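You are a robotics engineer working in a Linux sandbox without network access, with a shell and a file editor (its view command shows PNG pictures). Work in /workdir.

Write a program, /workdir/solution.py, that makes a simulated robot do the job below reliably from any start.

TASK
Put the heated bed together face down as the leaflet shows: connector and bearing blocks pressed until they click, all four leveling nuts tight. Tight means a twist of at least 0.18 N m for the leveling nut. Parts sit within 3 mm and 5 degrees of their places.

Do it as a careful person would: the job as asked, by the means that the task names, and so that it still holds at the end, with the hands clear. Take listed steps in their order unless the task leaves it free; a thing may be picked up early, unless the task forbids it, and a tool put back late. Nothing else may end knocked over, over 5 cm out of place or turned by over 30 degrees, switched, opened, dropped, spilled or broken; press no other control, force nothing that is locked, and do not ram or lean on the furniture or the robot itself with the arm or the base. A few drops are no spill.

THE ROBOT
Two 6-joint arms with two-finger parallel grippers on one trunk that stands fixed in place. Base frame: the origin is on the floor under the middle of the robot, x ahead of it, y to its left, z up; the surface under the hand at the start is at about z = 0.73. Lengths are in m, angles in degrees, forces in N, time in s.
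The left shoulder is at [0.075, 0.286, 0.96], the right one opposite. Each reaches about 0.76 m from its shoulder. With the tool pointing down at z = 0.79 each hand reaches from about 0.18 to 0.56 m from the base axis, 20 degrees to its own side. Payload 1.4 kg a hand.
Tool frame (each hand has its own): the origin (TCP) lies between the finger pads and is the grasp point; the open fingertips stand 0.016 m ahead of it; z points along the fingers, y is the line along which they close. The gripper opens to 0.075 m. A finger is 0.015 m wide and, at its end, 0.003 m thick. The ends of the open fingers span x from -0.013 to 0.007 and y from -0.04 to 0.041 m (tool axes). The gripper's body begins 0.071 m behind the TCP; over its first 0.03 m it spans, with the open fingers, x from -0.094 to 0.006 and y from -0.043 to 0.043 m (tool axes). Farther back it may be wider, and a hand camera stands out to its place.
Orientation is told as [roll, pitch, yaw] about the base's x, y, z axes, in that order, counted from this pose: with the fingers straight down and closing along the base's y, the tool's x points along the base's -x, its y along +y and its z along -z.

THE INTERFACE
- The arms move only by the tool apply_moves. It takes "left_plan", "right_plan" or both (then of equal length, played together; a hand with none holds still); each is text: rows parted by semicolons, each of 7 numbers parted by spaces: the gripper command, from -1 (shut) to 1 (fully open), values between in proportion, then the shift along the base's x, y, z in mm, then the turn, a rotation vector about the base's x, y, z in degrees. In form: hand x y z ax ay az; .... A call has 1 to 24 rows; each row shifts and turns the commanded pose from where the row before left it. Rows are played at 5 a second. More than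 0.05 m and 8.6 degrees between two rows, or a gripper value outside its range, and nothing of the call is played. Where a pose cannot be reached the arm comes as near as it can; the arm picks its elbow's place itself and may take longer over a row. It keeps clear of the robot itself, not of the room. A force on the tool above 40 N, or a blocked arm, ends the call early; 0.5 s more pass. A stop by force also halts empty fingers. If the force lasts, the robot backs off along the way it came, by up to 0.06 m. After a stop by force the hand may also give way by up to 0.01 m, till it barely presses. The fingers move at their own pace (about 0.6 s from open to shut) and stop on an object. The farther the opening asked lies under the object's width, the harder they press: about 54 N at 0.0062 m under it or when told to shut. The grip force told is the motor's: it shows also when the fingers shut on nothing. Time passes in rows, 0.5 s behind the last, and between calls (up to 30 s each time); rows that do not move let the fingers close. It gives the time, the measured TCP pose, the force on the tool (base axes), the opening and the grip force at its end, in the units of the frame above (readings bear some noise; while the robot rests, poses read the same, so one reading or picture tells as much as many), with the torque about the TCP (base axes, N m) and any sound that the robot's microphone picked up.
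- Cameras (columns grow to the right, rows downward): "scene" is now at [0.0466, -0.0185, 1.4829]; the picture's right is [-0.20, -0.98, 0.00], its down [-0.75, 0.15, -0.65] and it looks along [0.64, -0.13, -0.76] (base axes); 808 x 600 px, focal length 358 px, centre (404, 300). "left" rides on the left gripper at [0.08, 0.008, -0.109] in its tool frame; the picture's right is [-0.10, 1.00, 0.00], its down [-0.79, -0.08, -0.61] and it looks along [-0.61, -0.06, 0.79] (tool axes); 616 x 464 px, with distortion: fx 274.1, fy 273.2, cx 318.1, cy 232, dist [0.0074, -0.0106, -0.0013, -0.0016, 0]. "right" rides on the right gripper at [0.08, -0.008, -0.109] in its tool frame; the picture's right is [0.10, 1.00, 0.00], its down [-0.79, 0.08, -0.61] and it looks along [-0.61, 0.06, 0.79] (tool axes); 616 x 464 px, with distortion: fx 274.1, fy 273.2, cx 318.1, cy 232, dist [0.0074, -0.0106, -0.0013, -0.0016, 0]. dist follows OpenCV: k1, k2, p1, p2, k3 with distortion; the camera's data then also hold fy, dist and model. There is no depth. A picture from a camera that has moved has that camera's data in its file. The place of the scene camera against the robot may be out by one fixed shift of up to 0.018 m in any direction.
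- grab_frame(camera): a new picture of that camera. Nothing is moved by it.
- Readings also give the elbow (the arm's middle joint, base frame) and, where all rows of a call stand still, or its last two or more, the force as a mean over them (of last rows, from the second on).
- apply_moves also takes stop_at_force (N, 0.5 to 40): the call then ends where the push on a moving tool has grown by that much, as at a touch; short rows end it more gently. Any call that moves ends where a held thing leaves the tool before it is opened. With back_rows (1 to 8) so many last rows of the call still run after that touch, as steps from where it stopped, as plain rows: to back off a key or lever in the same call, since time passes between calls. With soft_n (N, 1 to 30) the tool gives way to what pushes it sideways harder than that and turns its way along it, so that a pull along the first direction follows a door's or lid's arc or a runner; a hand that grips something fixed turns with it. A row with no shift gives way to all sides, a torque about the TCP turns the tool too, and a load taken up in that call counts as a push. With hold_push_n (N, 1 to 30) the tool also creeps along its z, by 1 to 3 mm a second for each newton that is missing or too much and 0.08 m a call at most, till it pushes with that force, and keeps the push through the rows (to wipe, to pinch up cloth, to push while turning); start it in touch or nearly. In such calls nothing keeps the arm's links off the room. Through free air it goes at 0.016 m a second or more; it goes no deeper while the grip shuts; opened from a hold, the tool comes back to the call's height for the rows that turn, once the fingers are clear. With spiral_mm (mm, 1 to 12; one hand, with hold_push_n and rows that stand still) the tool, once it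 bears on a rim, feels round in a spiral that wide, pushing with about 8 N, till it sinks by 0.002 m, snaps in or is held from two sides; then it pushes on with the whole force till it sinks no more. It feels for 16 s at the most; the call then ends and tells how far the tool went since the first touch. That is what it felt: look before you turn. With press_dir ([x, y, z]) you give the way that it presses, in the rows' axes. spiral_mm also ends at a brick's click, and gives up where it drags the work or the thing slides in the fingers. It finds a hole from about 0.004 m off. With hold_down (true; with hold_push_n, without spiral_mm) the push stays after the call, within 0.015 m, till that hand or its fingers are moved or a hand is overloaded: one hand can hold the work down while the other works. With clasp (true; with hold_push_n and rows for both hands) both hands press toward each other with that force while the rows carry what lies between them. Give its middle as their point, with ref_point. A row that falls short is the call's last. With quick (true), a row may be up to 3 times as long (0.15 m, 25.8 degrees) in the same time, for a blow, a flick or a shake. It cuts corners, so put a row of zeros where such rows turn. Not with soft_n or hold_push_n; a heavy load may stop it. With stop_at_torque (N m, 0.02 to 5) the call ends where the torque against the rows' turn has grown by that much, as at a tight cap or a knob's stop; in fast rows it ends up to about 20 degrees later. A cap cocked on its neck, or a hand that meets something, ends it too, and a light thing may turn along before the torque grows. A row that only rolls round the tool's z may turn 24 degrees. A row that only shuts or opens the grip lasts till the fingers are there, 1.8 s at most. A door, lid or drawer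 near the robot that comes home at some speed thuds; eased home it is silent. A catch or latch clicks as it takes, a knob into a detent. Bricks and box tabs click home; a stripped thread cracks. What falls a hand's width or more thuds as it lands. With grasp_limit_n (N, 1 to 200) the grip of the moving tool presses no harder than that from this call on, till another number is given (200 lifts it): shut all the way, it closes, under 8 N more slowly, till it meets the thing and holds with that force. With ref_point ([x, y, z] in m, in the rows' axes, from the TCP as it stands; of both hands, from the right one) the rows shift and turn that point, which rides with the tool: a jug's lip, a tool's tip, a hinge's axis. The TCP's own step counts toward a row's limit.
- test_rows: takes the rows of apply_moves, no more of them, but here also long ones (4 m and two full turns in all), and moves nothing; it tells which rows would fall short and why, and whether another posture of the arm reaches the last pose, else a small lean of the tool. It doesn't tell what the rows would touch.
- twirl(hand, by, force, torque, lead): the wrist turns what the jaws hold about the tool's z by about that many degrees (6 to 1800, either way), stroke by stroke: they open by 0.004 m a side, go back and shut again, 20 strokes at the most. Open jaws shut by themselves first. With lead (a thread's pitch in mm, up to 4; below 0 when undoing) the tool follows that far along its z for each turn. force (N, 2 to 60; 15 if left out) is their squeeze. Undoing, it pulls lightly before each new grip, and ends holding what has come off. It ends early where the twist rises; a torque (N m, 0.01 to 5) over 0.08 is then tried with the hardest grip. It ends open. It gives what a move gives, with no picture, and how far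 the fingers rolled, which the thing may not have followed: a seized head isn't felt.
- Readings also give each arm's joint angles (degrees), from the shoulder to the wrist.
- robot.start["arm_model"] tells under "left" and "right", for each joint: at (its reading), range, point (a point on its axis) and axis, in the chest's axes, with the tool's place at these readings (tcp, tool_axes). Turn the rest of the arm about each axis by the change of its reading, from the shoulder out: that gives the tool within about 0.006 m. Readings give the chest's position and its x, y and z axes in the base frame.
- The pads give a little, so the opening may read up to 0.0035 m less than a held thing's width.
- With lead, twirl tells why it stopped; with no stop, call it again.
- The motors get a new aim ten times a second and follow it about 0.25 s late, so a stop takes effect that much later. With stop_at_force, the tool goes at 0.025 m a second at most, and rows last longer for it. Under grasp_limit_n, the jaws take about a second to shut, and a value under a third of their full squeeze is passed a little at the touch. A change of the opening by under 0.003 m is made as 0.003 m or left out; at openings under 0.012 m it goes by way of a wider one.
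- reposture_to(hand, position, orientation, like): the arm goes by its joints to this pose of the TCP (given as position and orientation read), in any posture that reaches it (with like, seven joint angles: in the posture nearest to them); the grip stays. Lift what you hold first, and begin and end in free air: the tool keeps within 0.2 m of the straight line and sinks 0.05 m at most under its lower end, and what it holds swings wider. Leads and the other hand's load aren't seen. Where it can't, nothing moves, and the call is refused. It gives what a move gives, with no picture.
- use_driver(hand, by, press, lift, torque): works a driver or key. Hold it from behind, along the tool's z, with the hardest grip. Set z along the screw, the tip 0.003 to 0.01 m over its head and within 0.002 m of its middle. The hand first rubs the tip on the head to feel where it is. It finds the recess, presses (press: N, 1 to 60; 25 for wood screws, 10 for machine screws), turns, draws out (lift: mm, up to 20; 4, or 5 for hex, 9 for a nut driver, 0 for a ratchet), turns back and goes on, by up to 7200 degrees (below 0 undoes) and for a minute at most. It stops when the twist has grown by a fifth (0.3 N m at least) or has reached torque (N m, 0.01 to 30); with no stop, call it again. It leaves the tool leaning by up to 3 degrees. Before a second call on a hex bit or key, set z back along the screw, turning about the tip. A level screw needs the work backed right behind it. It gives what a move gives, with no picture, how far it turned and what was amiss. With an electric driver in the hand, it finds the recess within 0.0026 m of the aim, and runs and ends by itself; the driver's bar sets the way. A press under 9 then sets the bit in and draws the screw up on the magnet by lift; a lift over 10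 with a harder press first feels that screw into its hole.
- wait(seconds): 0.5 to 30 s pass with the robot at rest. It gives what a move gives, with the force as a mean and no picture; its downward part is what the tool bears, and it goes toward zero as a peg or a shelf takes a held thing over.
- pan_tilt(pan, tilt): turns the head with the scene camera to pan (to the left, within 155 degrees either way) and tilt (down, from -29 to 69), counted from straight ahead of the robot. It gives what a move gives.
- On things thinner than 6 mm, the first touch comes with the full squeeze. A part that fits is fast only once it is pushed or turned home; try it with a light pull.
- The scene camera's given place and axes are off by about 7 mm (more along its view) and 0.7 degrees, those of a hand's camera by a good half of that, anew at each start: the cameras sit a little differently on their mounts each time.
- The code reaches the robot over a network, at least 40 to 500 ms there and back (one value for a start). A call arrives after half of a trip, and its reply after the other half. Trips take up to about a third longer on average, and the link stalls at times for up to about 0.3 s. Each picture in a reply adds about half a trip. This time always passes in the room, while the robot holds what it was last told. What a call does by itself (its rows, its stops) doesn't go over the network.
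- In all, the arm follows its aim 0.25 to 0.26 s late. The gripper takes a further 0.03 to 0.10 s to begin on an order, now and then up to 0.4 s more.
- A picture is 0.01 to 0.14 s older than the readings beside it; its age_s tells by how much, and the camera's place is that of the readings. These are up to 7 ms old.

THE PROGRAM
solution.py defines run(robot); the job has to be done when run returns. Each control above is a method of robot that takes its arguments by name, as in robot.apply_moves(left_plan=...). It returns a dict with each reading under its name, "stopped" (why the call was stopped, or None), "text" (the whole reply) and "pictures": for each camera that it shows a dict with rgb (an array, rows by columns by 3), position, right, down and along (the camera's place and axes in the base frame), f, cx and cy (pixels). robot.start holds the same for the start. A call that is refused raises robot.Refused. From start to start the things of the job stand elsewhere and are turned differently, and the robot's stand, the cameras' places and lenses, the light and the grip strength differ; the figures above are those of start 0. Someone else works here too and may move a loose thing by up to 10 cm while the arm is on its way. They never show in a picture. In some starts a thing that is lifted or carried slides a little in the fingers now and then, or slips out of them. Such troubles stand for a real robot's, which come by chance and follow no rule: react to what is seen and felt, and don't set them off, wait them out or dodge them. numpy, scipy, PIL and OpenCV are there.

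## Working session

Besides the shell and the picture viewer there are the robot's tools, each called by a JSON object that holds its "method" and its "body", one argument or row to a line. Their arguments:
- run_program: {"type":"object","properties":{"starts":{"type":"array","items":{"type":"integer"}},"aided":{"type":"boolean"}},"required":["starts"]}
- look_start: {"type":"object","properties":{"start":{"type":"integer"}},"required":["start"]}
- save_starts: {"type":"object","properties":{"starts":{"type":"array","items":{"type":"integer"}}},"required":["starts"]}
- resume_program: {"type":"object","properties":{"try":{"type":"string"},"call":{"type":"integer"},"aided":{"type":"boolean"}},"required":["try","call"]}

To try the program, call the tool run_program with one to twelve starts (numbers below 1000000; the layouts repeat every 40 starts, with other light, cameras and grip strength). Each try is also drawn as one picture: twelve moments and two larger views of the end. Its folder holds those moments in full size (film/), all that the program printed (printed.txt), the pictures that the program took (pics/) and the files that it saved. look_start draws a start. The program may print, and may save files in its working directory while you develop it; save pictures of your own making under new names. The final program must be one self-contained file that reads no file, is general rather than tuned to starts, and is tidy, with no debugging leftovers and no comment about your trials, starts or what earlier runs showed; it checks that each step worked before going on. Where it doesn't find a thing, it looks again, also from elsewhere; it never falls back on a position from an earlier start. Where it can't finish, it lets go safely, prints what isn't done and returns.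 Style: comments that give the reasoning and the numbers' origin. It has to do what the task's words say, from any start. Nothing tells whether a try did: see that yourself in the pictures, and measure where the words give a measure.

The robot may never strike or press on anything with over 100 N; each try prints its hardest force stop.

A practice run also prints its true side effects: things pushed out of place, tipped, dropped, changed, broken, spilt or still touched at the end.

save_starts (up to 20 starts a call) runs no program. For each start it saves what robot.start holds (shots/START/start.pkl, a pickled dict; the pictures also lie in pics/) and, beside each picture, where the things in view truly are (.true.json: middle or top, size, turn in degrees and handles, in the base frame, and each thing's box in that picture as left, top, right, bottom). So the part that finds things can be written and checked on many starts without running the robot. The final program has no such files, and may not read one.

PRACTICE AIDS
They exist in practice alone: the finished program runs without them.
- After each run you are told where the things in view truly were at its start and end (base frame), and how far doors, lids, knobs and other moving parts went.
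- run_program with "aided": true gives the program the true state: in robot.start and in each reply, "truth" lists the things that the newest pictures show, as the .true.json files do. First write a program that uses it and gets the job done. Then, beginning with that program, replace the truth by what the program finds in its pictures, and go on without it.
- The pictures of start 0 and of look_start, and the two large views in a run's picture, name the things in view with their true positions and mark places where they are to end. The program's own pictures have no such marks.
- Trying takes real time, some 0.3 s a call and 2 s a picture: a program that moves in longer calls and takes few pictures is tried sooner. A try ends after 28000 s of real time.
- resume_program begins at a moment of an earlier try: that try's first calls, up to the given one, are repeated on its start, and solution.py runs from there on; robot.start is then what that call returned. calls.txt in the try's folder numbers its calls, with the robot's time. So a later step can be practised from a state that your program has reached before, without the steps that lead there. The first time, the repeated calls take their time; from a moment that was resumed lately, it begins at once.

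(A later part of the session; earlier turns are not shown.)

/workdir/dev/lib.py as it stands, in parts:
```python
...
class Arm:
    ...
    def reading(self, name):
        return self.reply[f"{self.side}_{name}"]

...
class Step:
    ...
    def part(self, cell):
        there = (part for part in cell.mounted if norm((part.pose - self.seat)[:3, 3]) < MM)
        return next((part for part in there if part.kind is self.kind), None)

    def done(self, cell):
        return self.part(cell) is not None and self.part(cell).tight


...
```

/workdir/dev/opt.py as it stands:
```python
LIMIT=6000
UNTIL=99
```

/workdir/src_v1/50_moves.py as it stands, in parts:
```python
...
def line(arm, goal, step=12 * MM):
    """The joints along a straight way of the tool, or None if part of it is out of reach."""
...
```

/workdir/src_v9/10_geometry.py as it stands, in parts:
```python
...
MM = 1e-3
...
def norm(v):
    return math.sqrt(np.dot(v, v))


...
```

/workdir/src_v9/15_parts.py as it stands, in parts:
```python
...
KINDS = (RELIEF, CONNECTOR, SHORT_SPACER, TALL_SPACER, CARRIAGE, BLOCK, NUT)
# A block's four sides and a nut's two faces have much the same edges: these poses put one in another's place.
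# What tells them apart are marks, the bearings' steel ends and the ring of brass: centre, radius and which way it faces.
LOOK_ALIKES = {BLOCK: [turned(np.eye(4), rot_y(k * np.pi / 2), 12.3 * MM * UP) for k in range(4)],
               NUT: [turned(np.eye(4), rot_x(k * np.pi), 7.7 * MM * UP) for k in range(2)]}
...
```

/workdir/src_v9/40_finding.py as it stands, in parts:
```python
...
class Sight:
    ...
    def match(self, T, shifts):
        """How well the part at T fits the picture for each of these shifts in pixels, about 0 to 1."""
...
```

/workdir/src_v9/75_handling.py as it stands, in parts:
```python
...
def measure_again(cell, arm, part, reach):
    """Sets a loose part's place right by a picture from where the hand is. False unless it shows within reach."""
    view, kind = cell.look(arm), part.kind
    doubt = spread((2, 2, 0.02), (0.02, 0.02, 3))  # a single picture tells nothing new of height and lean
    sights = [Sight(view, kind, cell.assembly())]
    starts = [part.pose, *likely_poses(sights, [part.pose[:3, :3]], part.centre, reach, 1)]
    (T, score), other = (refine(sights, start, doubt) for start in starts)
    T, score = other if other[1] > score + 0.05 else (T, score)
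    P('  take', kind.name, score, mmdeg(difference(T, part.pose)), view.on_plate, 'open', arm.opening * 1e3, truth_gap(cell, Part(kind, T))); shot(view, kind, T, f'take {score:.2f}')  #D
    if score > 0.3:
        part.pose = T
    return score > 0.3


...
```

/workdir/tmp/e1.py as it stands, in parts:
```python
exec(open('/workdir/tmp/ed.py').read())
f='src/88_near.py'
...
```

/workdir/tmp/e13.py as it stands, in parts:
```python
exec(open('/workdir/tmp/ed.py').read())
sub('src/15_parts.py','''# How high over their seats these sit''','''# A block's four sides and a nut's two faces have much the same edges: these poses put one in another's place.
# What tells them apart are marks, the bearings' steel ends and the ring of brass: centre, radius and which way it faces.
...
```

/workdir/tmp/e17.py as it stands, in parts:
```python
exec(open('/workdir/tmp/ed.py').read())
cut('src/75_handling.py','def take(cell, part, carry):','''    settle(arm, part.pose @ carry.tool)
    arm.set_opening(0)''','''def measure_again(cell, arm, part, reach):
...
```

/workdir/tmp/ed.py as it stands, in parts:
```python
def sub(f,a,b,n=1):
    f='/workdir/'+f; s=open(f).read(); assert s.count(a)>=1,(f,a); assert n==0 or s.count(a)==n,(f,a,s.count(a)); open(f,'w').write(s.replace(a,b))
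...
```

```bash
cd /workdir; tail -n 4 tmp/mk_a.txt | cut -c1-260 | grep -v "^15"; python3 - <<'EOF'
import glob,re
rows=[]
for f in sorted(glob.glob('runs/037_*/log.txt')+glob.glob('runs/040_*/log.txt')):
    prev=''
    for l in open(f):
        m=re.match(r'  take ([a-z ]+) (-?[\d.]+) ',l)
        if m:
            first=not prev.startswith('  take'); t=re.search(r'TRUE-mine \[(.*)\] tilt (\S+) yaw (\S+)',l)
            rows.append((float(m[2]),first,f.split('/')[1],m[1],t.groups() if t else None))
        if not l.startswith('TEXT'): prev=l
import numpy as np
for first in (True,False):
    s=np.array([r[0] for r in rows if r[1]==first]); print(first,len(s),np.percentile(s,[2,5,10,25,50]).round(2))
for r in sorted(r for r in rows if r[1] and r[0]<.56): print(r)
print()
for r in sorted(r for r in rows if r[1] and r[0]>=.56 and r[4] and abs(float(r[4][1]))>6): print(r)
EOF
grep -n "examine leveling" runs/040_start105/log.txt | head -8 | cut -c1-170; sed -n 150,297p src/40_finding.py
```

```text
   HIT(-2 row 0/24 at [ 519.9 -180.7  759.5] ['take', 'take', 'hover_over']) [r17/160] nutr1 
   HIT(-1 row 0/21 at [ 520.1 -275.6  768.6] ['take', 'take', 'hover_over']) [r12/180] nutr2 [r12/180] | 2650s calls 1202 pics 263 cpu 59
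9 (+nut) aside:bear2 aside:leve3 aside:leve3 aside:leve3 DRAG <2.3 at [ 501. -270.] carr [40.   1.4]> reli~l6 relir2 conn~r11 conn~r8 connr2 shorr2 tallr2 tall~l3 tallr1 tall~l7 tallr1 carrr5 blocr1 blocr1 nutr1 [r17/150] nutr1 [r17/160] nutr1 
   HIT(-1 row 0/22 at [ 507.3 -330.7  770.8] ['take', 'take', 'hover_over']) [r12/180] nutr1 [r17/180] | 2794s calls 1282 pics 289 cpu 65
True 342 [0.41 0.52 0.59 0.65 0.74]
False 334 [0.41 0.5  0.56 0.61 0.71]
(0.01, True, '040_start93', 'connector', (' 62.9 -58.7  -0. ', '90', '4'))
(0.03, True, '037_start72', 'tall spacer', ('24.1 49.6  0. ', '0', '0'))
(0.27, True, '040_start104', 'carriage', (' 6.3  0.6 -0. ', '0', '14'))
(0.34, True, '037_start63', 'connector', (' 0.7 -0.1  0. ', '0', '2'))
(0.37, True, '040_start82', 'connector', (' 0.8 -0.2  0. ', '0', '-0'))
(0.39, True, '040_start105', 'bearing block', (' 3.4  0.3 -0.3', '0', '-0'))
(0.39, True, '040_start105', 'leveling nut', (' 2.6  0.5 -1.6', '36', '-0'))
(0.41, True, '037_start77', 'connector', (' 0.3 -2.6  0. ', '0', '0'))
(0.42, True, '037_start74', 'bearing block', ('-0.6  0.3 -0.3', '0', '0'))
(0.43, True, '037_start63', 'bearing block', (' 1.2 -1.3 -0.3', '0', '1'))
(0.43, True, '037_start74', 'bearing block', ('-0.5  2.7 -0.3', '0', '-1'))
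(0.48, True, '037_start71', 'bearing block', ('5.8 4.3 0.2', '0', '3'))
(0.5, True, '037_start69', 'bearing block', (' 0.6  1.4 -0.3', '0', '1'))
(0.5, True, '037_start74', 'leveling nut', ('1.1 3.2 0. ', '90', '0'))
(0.5, True, '040_start104', 'bearing block', (' 2.7  2.2 -0.4', '0', '0'))
(0.5, True, '040_start105', 'connector', (' 0.9 -0.5  0. ', '90', '1'))
(0.51, True, '040_start86', 'leveling nut', ('-0.9 -0.2 -1. ', '22', '0'))
(0.52, True, '040_start104', 'bearing block', (' 0.8 -0.8 -0.3', '0', '2'))
(0.54, True, '037_start76', 'bearing block', ('-1.4  1.7 -0.3', '0', '1'))
(0.54, True, '040_start93', 'bearing block', (' 0.8  0.6 -0.3', '0', '-0'))
(0.55, True, '037_start69', 'strain relief', (' 0.5  1.6 -0.5', '0', '-1'))
(0.55, True, '040_start105', 'leveling nut', ('-3.2 -0.8 -0.2', '0', '-0'))

(0.56, True, '037_start63', 'bearing block', ('-1.4  0.3  1.3', '28', '-3'))
(0.57, True, '037_start71', 'bearing block', ('0.6 0.9 0.7', '90', '-63'))
(0.58, True, '037_start63', 'bearing block', ('-1.  -1.9  0.4', '90', '12'))
(0.6, True, '037_start71', 'bearing block', ('0.3 0.5 0.4', '90', '-27'))
(0.6, True, '040_start93', 'bearing block', ('-1.2  0.5  0.5', '27', '1'))
(0.61, True, '037_start71', 'bearing block', ('-0.3  0.2  0.4', '90', '27'))
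(0.67, True, '037_start63', 'bearing block', ('0.1 0.2 0.4', '90', '-40'))
(0.68, True, '037_start77', 'strain relief', ('-2.8  0.   0.7', '24', '0'))
(0.68, True, '040_start97', 'bearing block', ('-0.8 -0.7  0.4', '90', '-26'))
(0.69, True, '037_start76', 'strain relief', (' 1.1 -0.9  1. ', '18', '0'))
(0.69, True, '037_start77', 'connector', ('-0.6 -0.9  0. ', '90', '3'))
(0.7, True, '040_start86', 'connector', ('0.9 0.1 0. ', '90', '-0'))
(0.71, True, '037_start74', 'leveling nut', (' 1.5  1.8 -1.3', '46', '-0'))
(0.71, True, '040_start87', 'connector', ('-0.1  0.7 -0. ', '90', '1'))
(0.73, True, '040_start95', 'connector', ('-0.5  1.7 -0. ', '90', '0'))
(0.75, True, '037_start63', 'connector', ('-0.8  1.9  0.3', '90', '-1'))
(0.75, True, '040_start100', 'connector', (' 5.  -0.6  0. ', '90', '0'))
(0.75, True, '040_start82', 'strain relief', (' 2.2 -0.3  0.3', '21', '-2'))
(0.76, True, '037_start71', 'leveling nut', ('-3.7  0.7 -2.3', '36', '0'))
(0.76, True, '037_start76', 'connector', ('1.1 0.9 0. ', '90', '1'))
(0.77, True, '040_start97', 'bearing block', ('0.2 0.2 0.4', '90', '40'))
(0.79, True, '037_start72', 'tall spacer', ('-2.5 -1.4  0.3', '90', '-0'))
(0.8, True, '037_start78', 'leveling nut', ('-0.5 -1.3 -0.8', '36', '-0'))
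(0.8, True, '040_start86', 'connector', (' 0.4  1.7 -0. ', '90', '-1'))
(0.8, True, '040_start97', 'connector', ('-0.5  1.1  0. ', '90', '-1'))
(0.81, True, '037_start66', 'leveling nut', ('-0.8  0.5 -1.8', '22', '0'))
(0.81, True, '040_start82', 'connector', (' 4.5 -1.1  0. ', '90', '-1'))
(0.81, True, '040_start95', 'connector', ('-2.1  3.7  0. ', '90', '1'))
(0.82, True, '037_start78', 'connector', (' 0.6 -3.2 -0. ', '90', '-2'))
(0.82, True, '040_start97', 'connector', ('-0.2 -0.4 -0. ', '90', '2'))
(0.83, True, '037_start78', 'leveling nut', ('-1.1  1.2 -0.9', '43', '-0'))
(0.86, True, '037_start69', 'connector', (' 3.5  1.4 -0. ', '90', '-0'))
(0.86, True, '037_start74', 'connector', ('-3.8  0.3 -0. ', '90', '1'))
(0.86, True, '037_start75', 'connector', (' 1.6  1.1 -0. ', '90', '-1'))
(0.87, True, '037_start69', 'connector', ('2.5 0.7 0. ', '90', '0'))
(0.87, True, '040_start104', 'tall spacer', ('-0.6 -1.4  0.1', '90', '-0'))
(0.88, True, '037_start77', 'tall spacer', ('-1.6 -2.   0.2', '90', '0'))
(0.88, True, '040_start92', 'connector', ('-0.7 -0.6  0. ', '90', '1'))
(0.88, True, '040_start93', 'connector', ('-1.3  0.2  0. ', '90', '1'))
(0.89, True, '037_start72', 'connector', ('-0.8  0.4 -0. ', '90', '-0'))
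(0.9, True, '040_start104', 'tall spacer', (' 0.7 -1.4  0.2', '90', '0'))
(0.9, True, '040_start86', 'tall spacer', ('-0.1 -0.9  0.2', '90', '0'))
(0.92, True, '037_start66', 'connector', (' 0.3 -0.  -0. ', '90', '-0'))
(0.93, True, '037_start71', 'connector', ('-1.4 -0.3  0. ', '90', '-65'))
(0.93, True, '040_start104', 'connector', ('0.3 2.4 0. ', '90', '-0'))
20:examine leveling nut False 0.72 [417.5 110.  752. ] [417.2 110.6 748.2] tilt 0.0 #103 TRUE-mine [-0.  -0.  -0.2] tilt 0 yaw 0
22:examine leveling nut False 0.54 [ 635.  -177.5  752. ] [ 635.9 -175.9  748.2] tilt 0.0 #108 TRUE-mine [-0.6 -0.1 -0.2] tilt 0 yaw 0
24:examine leveling nut False 0.68 [670.   42.5 752. ] [670.2  42.6 748.2] tilt 0.0 #113 TRUE-mine [-0.5  0.  -0.2] tilt 0 yaw 0
26:examine leveling nut False 0.75 [ 372.5 -160.   740. ] [ 375.4 -162.3  746.9] tilt 48.4 #118 TRUE-mine [ 1.   0.1 -0.9] tilt 46 yaw 0
45:examine leveling nut False 0.95 [304.1  69.  735.8] [304.1  69.2 736.2] tilt 0.0 #172 TRUE-mine [-0.2 -0.4 -0.2] tilt 0 yaw -0
55:examine leveling nut False 0.66 [415.5 -35.  747.4] [412.3 -31.3 748.2] tilt 0.0 #201 TRUE-mine [ 0.5  0.2 -0.2] tilt 0 yaw -0
460:examine leveling nut False 0.75 [ 378.8 -163.2  750.8] [ 386.4 -165.1  748.2] tilt 0.0 #1254 TRUE-mine [-1.5  1.2 -0.2] tilt 0 yaw -0
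        return self.match(T, np.zeros((1, 2)))[0]

    def edge_points(self, T, reach):
        """For each edge point, the clearest change of colour within reach pixels; as a group for fit_pose."""
        points, pixels, normals, _ = self.edges(T)
        s = np.arange(-reach - 0.75, reach + 0.76, 0.25)
        at = pixels[:, None] + normals[:, None] * s[:, None]
        profiles = sample(self.view.rgb, at, cv2.INTER_CUBIC)
        slope = np.linalg.norm(profiles[:, 4:] - profiles[:, :-4], axis=2)
        a, b, c = slope[:, :-2], slope[:, 1:-1], slope[:, 2:]
        worth = ((b >= a) & (b > c) & (b > 7)) * np.sqrt(b) * np.exp(-(s[3:-3] / reach) ** 2)
        worth = worth * sample(self.near_tint, at[:, 3:-3])
        pick = np.arange(len(points)), worth.argmax(1)
        offset = s[3:-3][pick[1]] + 0.125 * (a - c)[pick] / np.minimum((a - 2 * b + c)[pick], -1e-6)
        found = worth[pick] > 0
        targets = pixels + normals * offset[:, None]
        return self.view, inverse(self.view.pose), points[found], targets[found], normals[found]


def refine(sights, expected, doubt, start=None, reaches=(4, 3, 2, 1.5, 1.5)):
    """The pose that fits the edges best, given its expected value and covariance (about the part's middle);
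    and how well it fits."""
    middle = pose(p=sights[0].shape.centre)
    step = np.zeros(6) if start is None else difference(start @ middle, expected @ middle)
    for reach in reaches:
        T = moved(expected @ middle, step) @ inverse(middle)
        groups = [sight.edge_points(T, reach) for sight in sights]
        groups = [(view, into, points - middle[:3, 3], *rest) for view, into, points, *rest in groups]
        step, _, _ = fit_pose(expected @ middle, doubt, step, groups, reach / 3, rounds=2)
    T = moved(expected @ middle, step) @ inverse(middle)
    return T, np.mean([sight.score(T) for sight in sights])


def spread(shift, turn, axes=np.eye(3), lever=np.zeros(3)):
    """A pose's covariance from its doubts along and about these axes, in mm and degrees.
    lever: from the point about which the thing turns to its middle."""
    A = np.kron(np.eye(2), axes)
    A[:3, 3:] = np.cross(axes.T, lever).T
    return A @ np.diag(np.r_[np.multiply(shift, (MM,) * 3), rad(np.multiply(turn, (1,) * 3))] ** 2) @ A.T


def likely_poses(sights, turns, point, reach, count):
    """Tries the part in each of these turns within reach of the point. Gives the best few poses."""
    centre, tried = sights[0].shape.centre, []
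    for R in turns:
        T, score = pose(R, point - R @ centre), 0
        normal, wanted = np.diag([1e-3, 1e-3, 0.02]), np.zeros(3)  # with one picture, the height stays
        for sight in sights:
            size = sight.view.pixel_size(point)
            steps = np.arange(-reach / size, reach / size + 1, 2)
            shifts = np.stack(np.meshgrid(steps, steps), -1).reshape(-1, 2)
            scores = sight.match(T, shifts)
            score += scores.max()
            J = (sight.view.project(point + MM * np.eye(3)) - sight.view.project(point)).T / MM * size
            normal, wanted = normal + J.T @ J, wanted + J.T @ shifts[scores.argmax()] * size
        tried.append((score, shifted(T, np.linalg.solve(normal, wanted))))
    best = []
    for _, T in sorted(tried, key=lambda t: -t[0]):
        if len(best) < count and all(norm(difference(T, other)[3:]) > rad(16) for other in best):
            best.append(T)
    return best


def board_edge(board, point):
    """How far the point lies outside the board's nearest edge, and that edge's outward direction."""
    local = apply(inverse(board), point)[:2]
    beyond = np.abs(local) - BOARD_HALF
    axis = beyond.argmax()
    return beyond[axis], board[:3, axis] * np.sign(local[axis])


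def laid_flat(kind, T):
    """T turned about the part's middle into the rest that it is within 7 degrees of; None if there is none."""
    for rest in kind.rests:
        up = T[:3, :3] @ rest[2]
        if not kind.period and abs(rest[2, 2]) < 0.5:  # a round part may lie on any line of its side
            up = unit(UP - T[:3, 2] * T[2, 2])
        if angle_between(up, UP) < rad(7):
            return turned(T, turn_onto(up, UP), apply(T, kind.shape.centre))
    return None


def headings(kind, rest, step):
    """The turns about the vertical that make a difference to a part that lies this way."""
    span = kind.period if abs(rest[2, 2]) > 0.99 else np.pi if kind in (SHORT_SPACER, TALL_SPACER) else 2 * np.pi
    return np.arange(0, max(span - 1e-6, 1e-6), step)


def sunk(kind, T, board):
    """Whether the part would stick in the board or the table, by more than both are known to."""
    points = apply(T, kind.shape.points)
    inside = (np.abs(apply(inverse(board), points)[:, :2]) < BOARD_HALF - 6 * MM).all(1)
    return (points[:, 2] < np.where(inside, BOARD_Z, TABLE_Z) - 4 * MM).any()


def marks_shown(kind, sight, T):
    """Up to about 0.3 where the part's marks face the camera and show; below 0 where they should and do not.
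    The steel mirrors the board or the table, but is always less green than the block around it."""
    view, total = sight.view, 0.0
    shown = cv2.dilate(view.brass(), np.ones((5, 5))) - 0.5 if kind is NUT else 1 - 3.5 * view.greenness()
    for centre, r, normal in MARKS[kind]:
        ring = kind.shape.circle(np.array(centre) * MM, r * MM, np.abs(normal).argmax())[:, :3]
        facing, pixels = unit(apply(inverse(T), view.eye) - ring) @ normal, view.project(apply(T, ring))
        total += np.mean(np.clip(facing, 0, 0.6) * view.shows(pixels) * sample(shown, pixels))
    return total


def right_way_round(kind, sights, T):
    """Of the poses that look like T, the one that has its marks where they show; and whether that is beyond doubt."""
    fits = [refine(sights, T @ alike, spread(1.5, 3)) for alike in LOOK_ALIKES[kind]]
    worth = np.array([score + sum(marks_shown(kind, sight, T) for sight in sights) for T, score in fits])
    worth += [0.06 * (T[2, 2] > 0.65) for T, _ in fits]  # parts mostly stand upright
    P('alikes', worth * 100, np.array([f[1] for f in fits]) * 100)  #D
    return *fits[worth.argmax()], np.diff(np.sort(worth))[-1] > 0.1


def fit_part(kind, views, board, point, blockers, thorough):
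    """The pose of a part that lies near the point, how well that fits the pictures, and whether it is clear which
    way round it is. Parts lie flat or lean on the board's edge; thorough also tries further from the point, and
    leaning any way."""
    sights, leans = [Sight(view, kind, blockers) for view in views], [np.eye(3)]
    beyond, outward = board_edge(board, point)
    if thorough:
        leans += [rot(rot_z(a)[0] * rad(27)) for a in rad(np.arange(0, 360, 72))]
    elif abs(beyond) < kind.shape.radius + 6 * MM and kind is not CARRIAGE:
        leans += [rot(np.cross(UP, outward) * rad(lean)) for lean in (18, 36)]
    step, fits = min(rad(15), 4 * MM / kind.shape.radius) * (1.5 if thorough else 1), []
    for rests in (kind.rests[:1], kind.rests[1:]):  # the other rests are tried unless upright fits beyond doubt
        turns = [lean @ rot_z(turn) @ rest for rest in rests for turn in headings(kind, rest, step) for lean in leans]
        if turns and not any(score > 0.8 for _, score in fits):
            starts = likely_poses(sights, turns, point, (22 if thorough else 11) * MM, 5)
            for T, score in (refine(sights, start, spread(4, 12)) for start in starts):
                # From most sides a block or nut looks the same upside down, which is by far the rarer way to lie.
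                fits.append((T, score * (0.6 if sunk(kind, T, board) else 0.85 if T[2, 2] < -0.7 else 1)))
    (T, score), clear = max(fits, key=lambda fit: fit[1]), True
    if kind in LOOK_ALIKES and not sunk(kind, T, board):
        T, score, clear = right_way_round(kind, sights, T)
    flat = laid_flat(kind, T)
    if flat is None:
        return T, score, clear
    # What all but lies flat does lie flat, and its height is then known better than the pictures tell it.
    level, kept = refine(sights, flat, spread(2, (0.02, 0.02, 5)), reaches=(2, 1.5, 1.5))
    if kept < 0.85 * score:
        return T, score, clear
    sink = ground(board, apply(level, kind.shape.centre)) - lowest(kind, level)
    if kind is CARRIAGE and sink < -5 * MM:
        sink -= RAILS.corners[:, 2].min()
    return shifted(level, sink * UP * (abs(sink) < 5 * MM)), kept, clear
```

```bash
cd /workdir; python3 - <<'EOF'
exec(open('/workdir/tmp/ed.py').read())
sub('src/75_handling.py','''    if score > 0.3:
        part.pose = T
    return score > 0.3
''','''    # One that has moved by over 5 mm may also lean another way now, so it has to fit all the better.
    if score < np.clip(0.06 * norm((T - part.pose)[:3, 3]) / MM, 0.3, 0.5):
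        return False
    part.pose = T
    return True
''')
sub('src/15_parts.py','''# A block's four sides and a nut's two faces have much the same edges: these poses put one in another's place.
# What tells them apart are marks, the bearings' steel ends and the ring of brass: centre, radius and which way it faces.
''','''# A block's four sides and a nut's two faces have much the same edges: these poses put one in another's place.
# Marks tell them apart, the bearings' steel ends and the ring of brass; each with its centre, radius and normal.
''')
s=open('/workdir/src/10_geometry.py').read()
doc='''"""Puts the heated bed together, face down, in the leaflet's order.

The joints are soft and their readings are degrees off, while the holes have half a millimetre to spare. So:

1. Both hand cameras look at the bed plate from several poses. Its known outline tells each arm's errors, and
   every later picture that shows the plate refines them.
2. Parts are found as spots of colour, then measured by fitting their edges in two or three close pictures.
3. The bare plate is drawn to where the hands can work on all four studs; parts in its way are put aside.
4. Each part is carried in a grip that suits both where it lies and its seat, if need be by way of setting it down.
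   Over the seat, part and plate are measured in one and the same picture, and the hand is pulsed into line.
5. Connector and blocks are pressed until they are heard to click. Nuts are run down by strokes and tightened
   by the wrist's torque reading.

Each step is checked by sight, sound or feel. After any mishap everything is looked at anew, and the job goes on
from the first step that is not done. Lengths are in m and angles in radians, unless said otherwise.
"""

'''
open('/workdir/src/10_geometry.py','w').write(doc+s)
EOF
rm -rf src_v10; cp -r src src_v10; printf "LIMIT=6000\nUNTIL=99\n" > dev/opt.py; python3 build.py tools full opt; OMP_NUM_THREADS=1 UNTIL=2 timeout 300 python3 -u tmp/mock.py 24 2>&1 | cut -c1-200 | tail -3
```

```text
built 3029 lines; long: []
24 RAKE (tilt 51 past 22) DRAG <1.4 at [ 413. -120.] carr [ 1. 40.]> reli~l7 relir3 conn~r9 connr2 | 525s calls 207 pics 67 cpu 16
```

{"method": "run_program", "body": {
  "starts": [135,144,89,99,108,85,80,83,91,110],
  "aided": true
}}

```text
start 135: the program ran to its end; ended at 3144 s after 1633 calls; force stops 0; side effects: none; picture: runs/041_start135/film.png
truly, at the start (base frame, m): heated bed plate middle [0.609, -0.031, 0.76], turned -80.0 degrees; strain relief middle [0.535, 0.201, 0.748], turned -107.0 degrees; tall bed spacer middle [0.412, 0.06, 0.739], turned 117.0 degrees; tall bed spacer middle [0.464, 0.057, 0.751], turned -113.0 degrees; short bed spacer middle [0.54, 0.365, 0.736], turned -7.0 degrees; tall bed spacer middle [0.432, 0.155, 0.739], turned 128.0 degrees; bed carriage middle [0.652, 0.215, 0.756], turned -90.0 degrees; heater connector middle [0.567, 0.08, 0.748], turned 141.0 degrees; linear bearing block middle [0.42, -0.089, 0.742],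 turned -1.0 degrees; linear bearing block middle [0.476, -0.197, 0.754], turned 125.0 degrees; leveling nut middle [0.71, -0.174, 0.748], turned -90.0 degrees; leveling nut middle [0.685, -0.311, 0.748], turned -21.0 degrees; leveling nut middle [0.422, -0.022, 0.74], turned -88.0 degrees; leveling nut middle [0.449, -0.29, 0.748], turned -8.0 degrees; green work board middle [0.59, 0.0, 0.74], turned -90.0 degrees; orange cloth middle [0.578, 0.516, 0.748], its own corners [[0.684, 0.539, 0.731], [0.577, 0.545, 0.731], [0.512, 0.446, 0.744], [0.62, 0.571, 0.732]], 25% lying open
truly, at the end (base frame, m): heated bed plate middle [0.515, -0.204, 0.76], turned -92.0 degrees; strain relief middle [0.587, -0.163, 0.755], turned -93.0 degrees; tall bed spacer middle [0.458, -0.257, 0.758], turned 100.0 degrees; tall bed spacer middle [0.568, -0.26, 0.758], turned -130.0 degrees; tall bed spacer middle [0.462, -0.148, 0.758], turned 77.0 degrees; bed carriage middle [0.515, -0.203, 0.772], turned -92.0 degrees; heater connector middle [0.575, -0.21, 0.76], turned 89.0 degrees; linear bearing block middle [0.515, -0.181, 0.783], turned 88.0 degrees; linear bearing block middle [0.514, -0.225, 0.783], turned 89.0 degrees; leveling nut middle [0.462, -0.147, 0.777], turned -106.0 degrees; leveling nut middle [0.569, -0.261, 0.777], turned -31.0 degrees; leveling nut middle [0.572, -0.151, 0.777], turned -132.0 degrees; leveling nut middle [0.459, -0.257, 0.777], turned -63.0 degrees; orange cloth middle [0.578, 0.516, 0.748], its own corners [[0.684, 0.539, 0.731], [0.577, 0.545, 0.731], [0.512, 0.446, 0.744], [0.62, 0.571, 0.732]], 25% lying open
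The heated bed is together.

start 144: the program ran to its end; ended at 3107 s after 1800 calls; force stops 0; side effects: none; picture: runs/041_start144/film.png
truly, at the start (base frame, m): heated bed plate middle [0.397, -0.06, 0.76], turned -124.0 degrees; strain relief middle [0.57, 0.044, 0.748], turned 34.0 degrees; tall bed spacer middle [0.731, 0.066, 0.751], turned 108.0 degrees; tall bed spacer middle [0.508, 0.061, 0.751], turned -163.0 degrees; short bed spacer middle [0.521, 0.231, 0.736], turned 4.0 degrees; tall bed spacer middle [0.617, -0.105, 0.751], turned 167.0 degrees; bed carriage middle [0.684, -0.026, 0.756], turned -135.0 degrees; heater connector middle [0.573, -0.04, 0.748], turned -20.0 degrees; linear bearing block middle [0.513, -0.164, 0.754], turned 18.0 degrees; linear bearing block middle [0.407, -0.412, 0.754], turned -30.0 degrees; leveling nut middle [0.472, -0.322, 0.748], turned -59.0 degrees; leveling nut middle [0.359, -0.351, 0.748], turned 82.0 degrees; leveling nut middle [0.338, -0.205, 0.748], turned -135.0 degrees; leveling nut middle [0.27, -0.332, 0.748], turned 158.0 degrees; green work board middle [0.488, -0.134, 0.74], turned -135.0 degrees; heated bed leaflet middle [0.68, -0.358, 0.863], turned -137.0 degrees
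truly, at the end (base frame, m): heated bed plate middle [0.319, -0.116, 0.76], turned -110.0 degrees; strain relief middle [0.399, -0.1, 0.755], turned -112.0 degrees; tall bed spacer middle [0.286, -0.045, 0.758], turned -17.0 degrees; tall bed spacer middle [0.249, -0.149, 0.758], turned -169.0 degrees; short bed spacer middle [0.389, -0.083, 0.76], turned -10.0 degrees; tall bed spacer middle [0.351, -0.187, 0.758], turned 170.0 degrees; bed carriage middle [0.318, -0.115, 0.772], turned -110.0 degrees; heater connector middle [0.373, -0.142, 0.76], turned -109.0 degrees; linear bearing block middle [0.326, -0.095, 0.783], turned -110.0 degrees; linear bearing block middle [0.311, -0.136, 0.783], turned 70.0 degrees; leveling nut middle [0.286, -0.045, 0.777], turned -31.0 degrees; leveling nut middle [0.351, -0.187, 0.777], turned 1.0 degrees; leveling nut middle [0.389, -0.083, 0.777], turned -9.0 degrees; leveling nut middle [0.248, -0.148, 0.777], turned -79.0 degrees; heated bed leaflet middle [0.68, -0.358, 0.863], turned -137.0 degrees; green work board middle [0.488, -0.134, 0.74], turned -135.0 degrees
The heated bed is together.

start 89: the program ran to its end; ended at 2873 s after 1637 calls; force stops 0; side effects: none; picture: runs/041_start89/film.png
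truly, at the start (base frame, m): heated bed plate middle [0.659, -0.107, 0.76], turned -100.0 degrees; strain relief middle [0.532, 0.043, 0.748], turned 14.0 degrees; tall bed spacer middle [0.497, 0.24, 0.751], turned -91.0 degrees; tall bed spacer middle [0.432, 0.055, 0.738], turned 88.0 degrees; short bed spacer middle [0.381, -0.003, 0.736], turned 5.0 degrees; tall bed spacer middle [0.561, 0.116, 0.751], turned -136.0 degrees; bed carriage middle [0.656, 0.108, 0.756], turned -91.0 degrees; heater connector middle [0.485, -0.031, 0.748], turned 148.0 degrees; linear bearing block middle [0.497, -0.123, 0.754], turned 33.0 degrees; leveling nut middle [0.486, -0.249, 0.748], turned 112.0 degrees; leveling nut middle [0.471, -0.403, 0.748], turned 97.0 degrees; leveling nut middle [0.552, -0.288, 0.748], turned -92.0 degrees; leveling nut middle [0.62, -0.403, 0.748], turned 40.0 degrees; green work board middle [0.589, -0.106, 0.74], turned -91.0 degrees; orange cloth middle [0.578, 0.416, 0.748], its own corners [[0.684, 0.439, 0.731], [0.577, 0.445, 0.731], [0.512, 0.346, 0.744], [0.62, 0.471, 0.732]], 25% lying open; hex key middle [0.54, 0.72, 0.862], turned -90.0 degrees
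truly, at the end (base frame, m): heated bed plate middle [0.497, -0.276, 0.76], turned -97.0 degrees; strain relief middle [0.572, -0.24, 0.755], turned -94.0 degrees; tall bed spacer middle [0.437, -0.325, 0.758], turned 145.0 degrees; tall bed spacer middle [0.448, -0.215, 0.758], turned -83.0 degrees; tall bed spacer middle [0.545, -0.337, 0.758], turned 178.0 degrees; bed carriage middle [0.497, -0.276, 0.772], turned -97.0 degrees; heater connector middle [0.556, -0.288, 0.76], turned 83.0 degrees; linear bearing block middle [0.494, -0.298, 0.783], turned -97.0 degrees; linear bearing block middle [0.499, -0.254, 0.783], turned 83.0 degrees; leveling nut middle [0.449, -0.215, 0.777], turned 85.0 degrees; leveling nut middle [0.545, -0.337, 0.777], turned 82.0 degrees; leveling nut middle [0.436, -0.324, 0.777], turned -170.0 degrees; leveling nut middle [0.558, -0.228, 0.777], turned -4.0 degrees; orange cloth middle [0.578, 0.416, 0.748], its own corners [[0.684, 0.439, 0.731], [0.577, 0.445, 0.731], [0.512, 0.346, 0.744], [0.62, 0.471, 0.732]], 25% lying open; red parts tray middle [0.63, 0.64, 0.873], turned -90.0 degrees
The heated bed is together.

start 99: the program ran to its end; ended at 2618 s after 1450 calls; force stops 0; side effects: none; picture: runs/041_start99/film.png
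truly, at the start (base frame, m): heated bed plate middle [0.512, 0.019, 0.76], turned 100.0 degrees; strain relief middle [0.411, 0.19, 0.748], turned -137.0 degrees; tall bed spacer middle [0.332, 0.321, 0.739], turned -175.0 degrees; tall bed spacer middle [0.329, 0.138, 0.738], turned 90.0 degrees; short bed spacer middle [0.451, 0.363, 0.736], turned 35.0 degrees; tall bed spacer middle [0.414, 0.26, 0.751], turned -176.0 degrees; bed carriage middle [0.552, 0.215, 0.756], turned -90.0 degrees; heater connector middle [0.325, -0.226, 0.736], turned -121.0 degrees; linear bearing block middle [0.3, -0.066, 0.742], turned -98.0 degrees; linear bearing block middle [0.629, -0.231, 0.754], turned -43.0 degrees; leveling nut middle [0.363, -0.021, 0.748], turned -13.0 degrees; leveling nut middle [0.425, -0.232, 0.748], turned -22.0 degrees; leveling nut middle [0.569, -0.162, 0.748], turned 102.0 degrees; leveling nut middle [0.432, -0.319, 0.748], turned -83.0 degrees; green work board middle [0.49, 0.0, 0.74], turned -90.0 degrees
truly, at the end (base frame, m): heated bed plate middle [0.451, -0.011, 0.76], turned 99.0 degrees; strain relief middle [0.389, -0.065, 0.755], turned 99.0 degrees; tall bed spacer middle [0.497, 0.052, 0.758], turned 160.0 degrees; tall bed spacer middle [0.515, -0.057, 0.758], turned -174.0 degrees; short bed spacer middle [0.406, -0.074, 0.76], turned -77.0 degrees; bed carriage middle [0.451, -0.011, 0.772], turned -81.0 degrees; heater connector middle [0.391, -0.015, 0.76], turned -83.0 degrees; linear bearing block middle [0.455, -0.033, 0.783], turned -82.0 degrees; linear bearing block middle [0.448, 0.011, 0.783], turned -81.0 degrees; leveling nut middle [0.497, 0.052, 0.777], turned -19.0 degrees; leveling nut middle [0.406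, -0.074, 0.777], turned -74.0 degrees; leveling nut middle [0.389, 0.035, 0.777], turned 90.0 degrees; leveling nut middle [0.514, -0.057, 0.777], turned -79.0 degrees; orange cloth middle [0.478, 0.516, 0.748], its own corners [[0.584, 0.539, 0.731], [0.477, 0.545, 0.731], [0.412, 0.446, 0.744], [0.52, 0.571, 0.732]], 25% lying open; red parts tray middle [0.53, 0.74, 0.873], turned -90.0 degrees; hex key middle [0.44, 0.82, 0.862], turned -90.0 degrees
The heated bed is together.

start 108: the program ran to its end; ended at 2814 s after 1568 calls; force stops 0; side effects: none; picture: runs/041_start108/film.png
truly, at the start (base frame, m): heated bed plate middle [0.455, 0.0, 0.76], turned -90.0 degrees; strain relief middle [0.394, 0.14, 0.748], turned 113.0 degrees; tall bed spacer middle [0.296, 0.284, 0.751], turned 153.0 degrees; tall bed spacer middle [0.451, 0.105, 0.751], turned -2.0 degrees; short bed spacer middle [0.206, 0.263, 0.736], turned 88.0 degrees; tall bed spacer middle [0.354, 0.254, 0.751], turned 108.0 degrees; bed carriage middle [0.502, 0.215, 0.756], turned -90.0 degrees; heater connector middle [0.368, 0.22, 0.748], turned 38.0 degrees; linear bearing block middle [0.538, -0.137, 0.754], turned -133.0 degrees; linear bearing block middle [0.346, -0.319, 0.754], turned 57.0 degrees; leveling nut middle [0.305, -0.002, 0.748], turned 50.0 degrees; leveling nut middle [0.5, -0.219, 0.748], turned 46.0 degrees; leveling nut middle [0.372, -0.167, 0.748], turned -50.0 degrees; leveling nut middle [0.531, -0.316, 0.748], turned 143.0 degrees; green work board middle [0.44, 0.0, 0.74], turned -90.0 degrees
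truly, at the end (base frame, m): heated bed plate middle [0.431, -0.017, 0.76], turned -91.0 degrees; strain relief middle [0.502, 0.025, 0.755], turned -91.0 degrees; tall bed spacer middle [0.378, 0.04, 0.758], turned 167.0 degrees; tall bed spacer middle [0.484, -0.074, 0.758], turned -34.0 degrees; tall bed spacer middle [0.375, -0.071, 0.758], turned 80.0 degrees; bed carriage middle [0.43, -0.017, 0.772], turned -92.0 degrees; heater connector middle [0.491, -0.023, 0.76], turned 88.0 degrees; linear bearing block middle [0.431, 0.005, 0.783], turned -92.0 degrees; linear bearing block middle [0.43, -0.039, 0.784], turned 88.0 degrees; leveling nut middle [0.487, 0.037, 0.777], turned 8.0 degrees; leveling nut middle [0.375, -0.07, 0.777], turned 34.0 degrees; leveling nut middle [0.485, -0.073, 0.777], turned -74.0 degrees; leveling nut middle [0.377, 0.04, 0.777], turned 163.0 degrees; orange cloth middle [0.428, 0.516, 0.748], its own corners [[0.534, 0.539, 0.731], [0.427, 0.546, 0.731], [0.362, 0.446, 0.744], [0.47, 0.571, 0.732]], 25% lying open; red parts tray middle [0.48, 0.74, 0.873], turned -90.0 degrees; hex key middle [0.39, 0.82, 0.862], turned -90.0 degrees
The heated bed is together.

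start 85: the program ran to its end; ended at 1470 s after 842 calls; force stops 0; side effects: none; picture: runs/041_start85/film.png
truly, at the start (base frame, m): heated bed plate middle [0.492, -0.124, 0.76], turned -92.0 degrees; strain relief middle [0.371, 0.093, 0.748], turned 92.0 degrees; tall bed spacer middle [0.255, 0.019, 0.739], turned 125.0 degrees; tall bed spacer middle [0.396, 0.042, 0.751], turned -82.0 degrees; short bed spacer middle [0.312, 0.211, 0.748], turned 15.0 degrees; tall bed spacer middle [0.279, -0.019, 0.739], turned 162.0 degrees; bed carriage middle [0.502, 0.115, 0.756], turned -90.0 degrees; heater connector middle [0.295, 0.137, 0.748], turned -35.0 degrees; linear bearing block middle [0.271, -0.27, 0.748], turned 97.0 degrees; linear bearing block middle [0.548, -0.312, 0.754], turned 104.0 degrees; leveling nut middle [0.494, -0.284, 0.748], turned -178.0 degrees; leveling nut middle [0.548, -0.4, 0.748], turned 22.0 degrees; leveling nut middle [0.272, -0.173, 0.74], turned -36.0 degrees; leveling nut middle [0.344, -0.397, 0.748], turned 90.0 degrees; green work board middle [0.44, -0.1, 0.74], turned -90.0 degrees
truly, at the end (base frame, m): heated bed plate middle [0.434, -0.113, 0.76], turned -89.0 degrees; strain relief middle [0.503, -0.068, 0.755], turned -90.0 degrees; tall bed spacer middle [0.38, -0.169, 0.758], turned 82.0 degrees; tall bed spacer middle [0.49, -0.167, 0.758], turned -131.0 degrees; short bed spacer middle [0.488, -0.057, 0.76], turned 16.0 degrees; tall bed spacer middle [0.378, -0.06, 0.758], turned -108.0 degrees; bed carriage middle [0.433, -0.113, 0.772], turned -89.0 degrees; heater connector middle [0.494, -0.117, 0.76], turned 90.0 degrees; linear bearing block middle [0.433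, -0.091, 0.784], turned 91.0 degrees; leveling nut middle [0.494, -0.284, 0.748], turned -178.0 degrees; leveling nut middle [0.548, -0.4, 0.748], turned 22.0 degrees; leveling nut middle [0.271, -0.173, 0.736], turned -34.0 degrees; leveling nut middle [0.344, -0.397, 0.748], turned 90.0 degrees; orange cloth middle [0.428, 0.416, 0.748], its own corners [[0.534, 0.439, 0.731], [0.427, 0.446, 0.731], [0.362, 0.346, 0.744], [0.47, 0.471, 0.732]], 25% lying open; hex key middle [0.39, 0.72, 0.862], turned -90.0 degrees; green parts tray middle [0.48, 0.75, 0.873], turned -90.0 degrees
truly, parts that move: spool scale tare button slides from 0 (shut) to 2 (open) mm: -0 at the start, -0 to -0 on the way, -0 at the end
Stopped, because no grip brings the bearing block to its place.
Not done: 1 x bearing block, 4 x leveling nut.

start 80: the program ran to its end; ended at 3425 s after 1619 calls; force stops 0; side effects: none; picture: runs/041_start80/film.png
truly, at the start (base frame, m): heated bed plate middle [0.598, -0.11, 0.76], turned -6.0 degrees; strain relief middle [0.475, 0.03, 0.748], turned -134.0 degrees; tall bed spacer middle [0.476, 0.212, 0.751], turned 104.0 degrees; tall bed spacer middle [0.374, 0.031, 0.739], turned -106.0 degrees; short bed spacer middle [0.485, 0.264, 0.736], turned -133.0 degrees; tall bed spacer middle [0.376, 0.159, 0.738], turned 90.0 degrees; bed carriage middle [0.602, 0.115, 0.756], turned -90.0 degrees; heater connector middle [0.418, -0.049, 0.748], turned 10.0 degrees; linear bearing block middle [0.362, -0.201, 0.742], turned 34.0 degrees; linear bearing block middle [0.62, -0.407, 0.754], turned -81.0 degrees; leveling nut middle [0.432, -0.187, 0.748], turned -42.0 degrees; leveling nut middle [0.383,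 -0.293, 0.745], turned 167.0 degrees; leveling nut middle [0.38, -0.121, 0.741], turned 99.0 degrees; leveling nut middle [0.679, -0.312, 0.748], turned 178.0 degrees; green work board middle [0.54, -0.1, 0.74], turned -90.0 degrees
truly, at the end (base frame, m): heated bed plate middle [0.482, -0.182, 0.76], turned -7.0 degrees; strain relief middle [0.448, -0.107, 0.755], turned -7.0 degrees; tall bed spacer middle [0.53, -0.243, 0.758], turned 38.0 degrees; tall bed spacer middle [0.544, -0.134, 0.758], turned -92.0 degrees; tall bed spacer middle [0.421, -0.23, 0.758], turned -16.0 degrees; bed carriage middle [0.482, -0.182, 0.772], turned -7.0 degrees; heater connector middle [0.494, -0.123, 0.76], turned -8.0 degrees; linear bearing block middle [0.46, -0.18, 0.783], turned -6.0 degrees; linear bearing block middle [0.504, -0.185, 0.783], turned -7.0 degrees; leveling nut middle [0.53, -0.243, 0.777], turned -112.0 degrees; leveling nut middle [0.543, -0.133, 0.777], turned 144.0 degrees; leveling nut middle [0.434, -0.121, 0.777], turned -16.0 degrees; leveling nut middle [0.421, -0.23, 0.777], turned 170.0 degrees; orange cloth middle [0.528, 0.416, 0.748], its own corners [[0.634, 0.439, 0.731], [0.527, 0.445, 0.731], [0.462, 0.346, 0.744], [0.57, 0.471, 0.732]], 25% lying open; hex key middle [0.49, 0.72, 0.862], turned -90.0 degrees; red parts tray middle [0.58, 0.64, 0.873], turned -90.0 degrees
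The heated bed is together.

start 83: the program ran to its end; ended at 2872 s after 1536 calls; force stops 0; side effects: none; picture: runs/041_start83/film.png
truly, at the start (base frame, m): heated bed plate middle [0.549, 0.061, 0.76], turned -108.0 degrees; strain relief middle [0.384, 0.116, 0.747], turned 142.0 degrees; tall bed spacer middle [0.539, 0.421, 0.738], turned -2.0 degrees; tall bed spacer middle [0.51, 0.209, 0.751], turned 149.0 degrees; short bed spacer middle [0.31, 0.192, 0.736], turned -166.0 degrees; tall bed spacer middle [0.37, 0.196, 0.738], turned 91.0 degrees; bed carriage middle [0.602, 0.265, 0.756], turned -90.0 degrees; heater connector middle [0.415, 0.302, 0.748], turned -34.0 degrees; linear bearing block middle [0.395, -0.126, 0.754], turned 117.0 degrees; linear bearing block middle [0.627, -0.236, 0.754], turned -123.0 degrees; leveling nut middle [0.496, -0.077, 0.748], turned 178.0 degrees; leveling nut middle [0.484, -0.244, 0.748], turned -75.0 degrees; leveling nut middle [0.416, -0.046, 0.748], turned -30.0 degrees; leveling nut middle [0.569, -0.17, 0.748], turned 76.0 degrees; green work board middle [0.54, 0.05, 0.74], turned -90.0 degrees
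truly, at the end (base frame, m): heated bed plate middle [0.485, 0.109, 0.76], turned -101.0 degrees; strain relief middle [0.563, 0.137, 0.755], turned -102.0 degrees; tall bed spacer middle [0.442, 0.173, 0.758], turned 151.0 degrees; short bed spacer middle [0.551, 0.152, 0.76], turned -177.0 degrees; bed carriage middle [0.485, 0.109, 0.772], turned -101.0 degrees; heater connector middle [0.543, 0.092, 0.76], turned -102.0 degrees; linear bearing block middle [0.489, 0.13, 0.783], turned 79.0 degrees; linear bearing block middle [0.481, 0.087, 0.783], turned -102.0 degrees; leveling nut middle [0.55, 0.152, 0.777], turned -166.0 degrees; leveling nut middle [0.442, 0.174, 0.777], turned -59.0 degrees; leveling nut middle [0.529, 0.044, 0.777], turned -50.0 degrees; leveling nut middle [0.421, 0.066, 0.777], turned 88.0 degrees; orange cloth middle [0.528, 0.566, 0.748], its own corners [[0.634, 0.589, 0.731], [0.527, 0.595, 0.731], [0.462, 0.496, 0.744], [0.57, 0.621, 0.732]], 25% lying open
The heated bed is together.

start 91: the program ran to its end; ended at 2676 s after 1581 calls; force stops 0; side effects: none; picture: runs/041_start91/film.png
truly, at the start (base frame, m): heated bed plate middle [0.578, -0.022, 0.76], turned -160.0 degrees; strain relief middle [0.478, 0.154, 0.748], turned 13.0 degrees; tall bed spacer middle [0.373, 0.388, 0.739], turned -68.0 degrees; tall bed spacer middle [0.423, 0.233, 0.751], turned 76.0 degrees; short bed spacer middle [0.333, 0.141, 0.736], turned 42.0 degrees; tall bed spacer middle [0.418, 0.104, 0.751], turned 161.0 degrees; bed carriage middle [0.603, 0.216, 0.756], turned -90.0 degrees; heater connector middle [0.42, 0.149, 0.748], turned -159.0 degrees; linear bearing block middle [0.426, -0.013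, 0.754], turned -140.0 degrees; linear bearing block middle [0.357, -0.272, 0.743], turned -32.0 degrees; leveling nut middle [0.439, -0.139, 0.748], turned -70.0 degrees; leveling nut middle [0.463, -0.318, 0.748], turned -145.0 degrees; leveling nut middle [0.35, -0.064, 0.736], turned -48.0 degrees; leveling nut middle [0.67, -0.289, 0.748], turned -57.0 degrees; green work board middle [0.542, 0.001, 0.74], turned -90.0 degrees; orange cloth middle [0.528, 0.516, 0.748], its own corners [[0.634, 0.539, 0.731], [0.527, 0.545, 0.731], [0.462, 0.446, 0.744], [0.57, 0.571, 0.732]], 25% lying open
truly, at the end (base frame, m): heated bed plate middle [0.482, -0.19, 0.76], turned -168.0 degrees; strain relief middle [0.539, -0.249, 0.755], turned -169.0 degrees; tall bed spacer middle [0.524, -0.125, 0.758], turned -130.0 degrees; tall bed spacer middle [0.417, -0.148, 0.758], turned 25.0 degrees; short bed spacer middle [0.547, -0.232, 0.76], turned -3.0 degrees; tall bed spacer middle [0.44, -0.256, 0.758], turned 109.0 degrees; bed carriage middle [0.481, -0.189, 0.772], turned -168.0 degrees; heater connector middle [0.489, -0.25, 0.76], turned 12.0 degrees; linear bearing block middle [0.503, -0.185, 0.783], turned -168.0 degrees; linear bearing block middle [0.46, -0.194, 0.783], turned -168.0 degrees; leveling nut middle [0.416, -0.148, 0.777], turned -87.0 degrees; leveling nut middle [0.547, -0.232, 0.777], turned 169.0 degrees; leveling nut middle [0.44, -0.256, 0.777], turned -96.0 degrees; leveling nut middle [0.524, -0.125, 0.777], turned -57.0 degrees; orange cloth middle [0.528, 0.516, 0.748], its own corners [[0.634, 0.539, 0.731], [0.527, 0.545, 0.731], [0.462, 0.446, 0.744], [0.57, 0.571, 0.732]], 25% lying open; red parts tray middle [0.58, 0.74, 0.873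], turned -90.0 degrees
The heated bed is together.

start 110: the program ran to its end; ended at 2496 s after 1335 calls; force stops 0; side effects: none; picture: runs/041_start110/film.png
truly, at the start (base frame, m): heated bed plate middle [0.455, 0.0, 0.76], turned -90.0 degrees; strain relief middle [0.281, 0.241, 0.744], turned 46.0 degrees; tall bed spacer middle [0.265, 0.089, 0.739], turned -40.0 degrees; tall bed spacer middle [0.336, 0.072, 0.751], turned -176.0 degrees; short bed spacer middle [0.444, 0.317, 0.748], turned 71.0 degrees; tall bed spacer middle [0.497, 0.11, 0.751], turned 34.0 degrees; bed carriage middle [0.502, 0.215, 0.756], turned -90.0 degrees; heater connector middle [0.338, 0.203, 0.748], turned 80.0 degrees; linear bearing block middle [0.34, -0.007, 0.754], turned -136.0 degrees; linear bearing block middle [0.54, -0.244, 0.754], turned 12.0 degrees; leveling nut middle [0.517, -0.168, 0.748], turned 51.0 degrees; leveling nut middle [0.336, -0.313, 0.748], turned -11.0 degrees; leveling nut middle [0.571, -0.078, 0.748], turned 173.0 degrees; leveling nut middle [0.318, -0.227, 0.748], turned 7.0 degrees; green work board middle [0.44, 0.0, 0.74], turned -90.0 degrees
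truly, at the end (base frame, m): heated bed plate middle [0.423, -0.027, 0.76], turned -83.0 degrees; strain relief middle [0.488, 0.024, 0.755], turned -85.0 degrees; tall bed spacer middle [0.362, 0.021, 0.758], turned -49.0 degrees; tall bed spacer middle [0.375, -0.088, 0.758], turned 141.0 degrees; short bed spacer middle [0.472, 0.034, 0.76], turned 38.0 degrees; tall bed spacer middle [0.484, -0.075, 0.758], turned 9.0 degrees; bed carriage middle [0.423, -0.027, 0.772], turned -84.0 degrees; heater connector middle [0.484, -0.025, 0.761], turned 96.0 degrees; linear bearing block middle [0.426, -0.049, 0.783], turned -84.0 degrees; linear bearing block middle [0.421, -0.005, 0.783], turned 97.0 degrees; leveling nut middle [0.484, -0.076, 0.777], turned 40.0 degrees; leveling nut middle [0.362, 0.021, 0.777], turned 16.0 degrees; leveling nut middle [0.472, 0.034, 0.777], turned 145.0 degrees; leveling nut middle [0.375, -0.088, 0.777], turned -29.0 degrees; orange cloth middle [0.428, 0.516, 0.748], its own corners [[0.534, 0.539, 0.731], [0.427, 0.546, 0.731], [0.362, 0.446, 0.744], [0.47, 0.571, 0.732]], 25% lying open; red parts tray middle [0.48, 0.74, 0.873], turned -90.0 degrees
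The heated bed is together.
```

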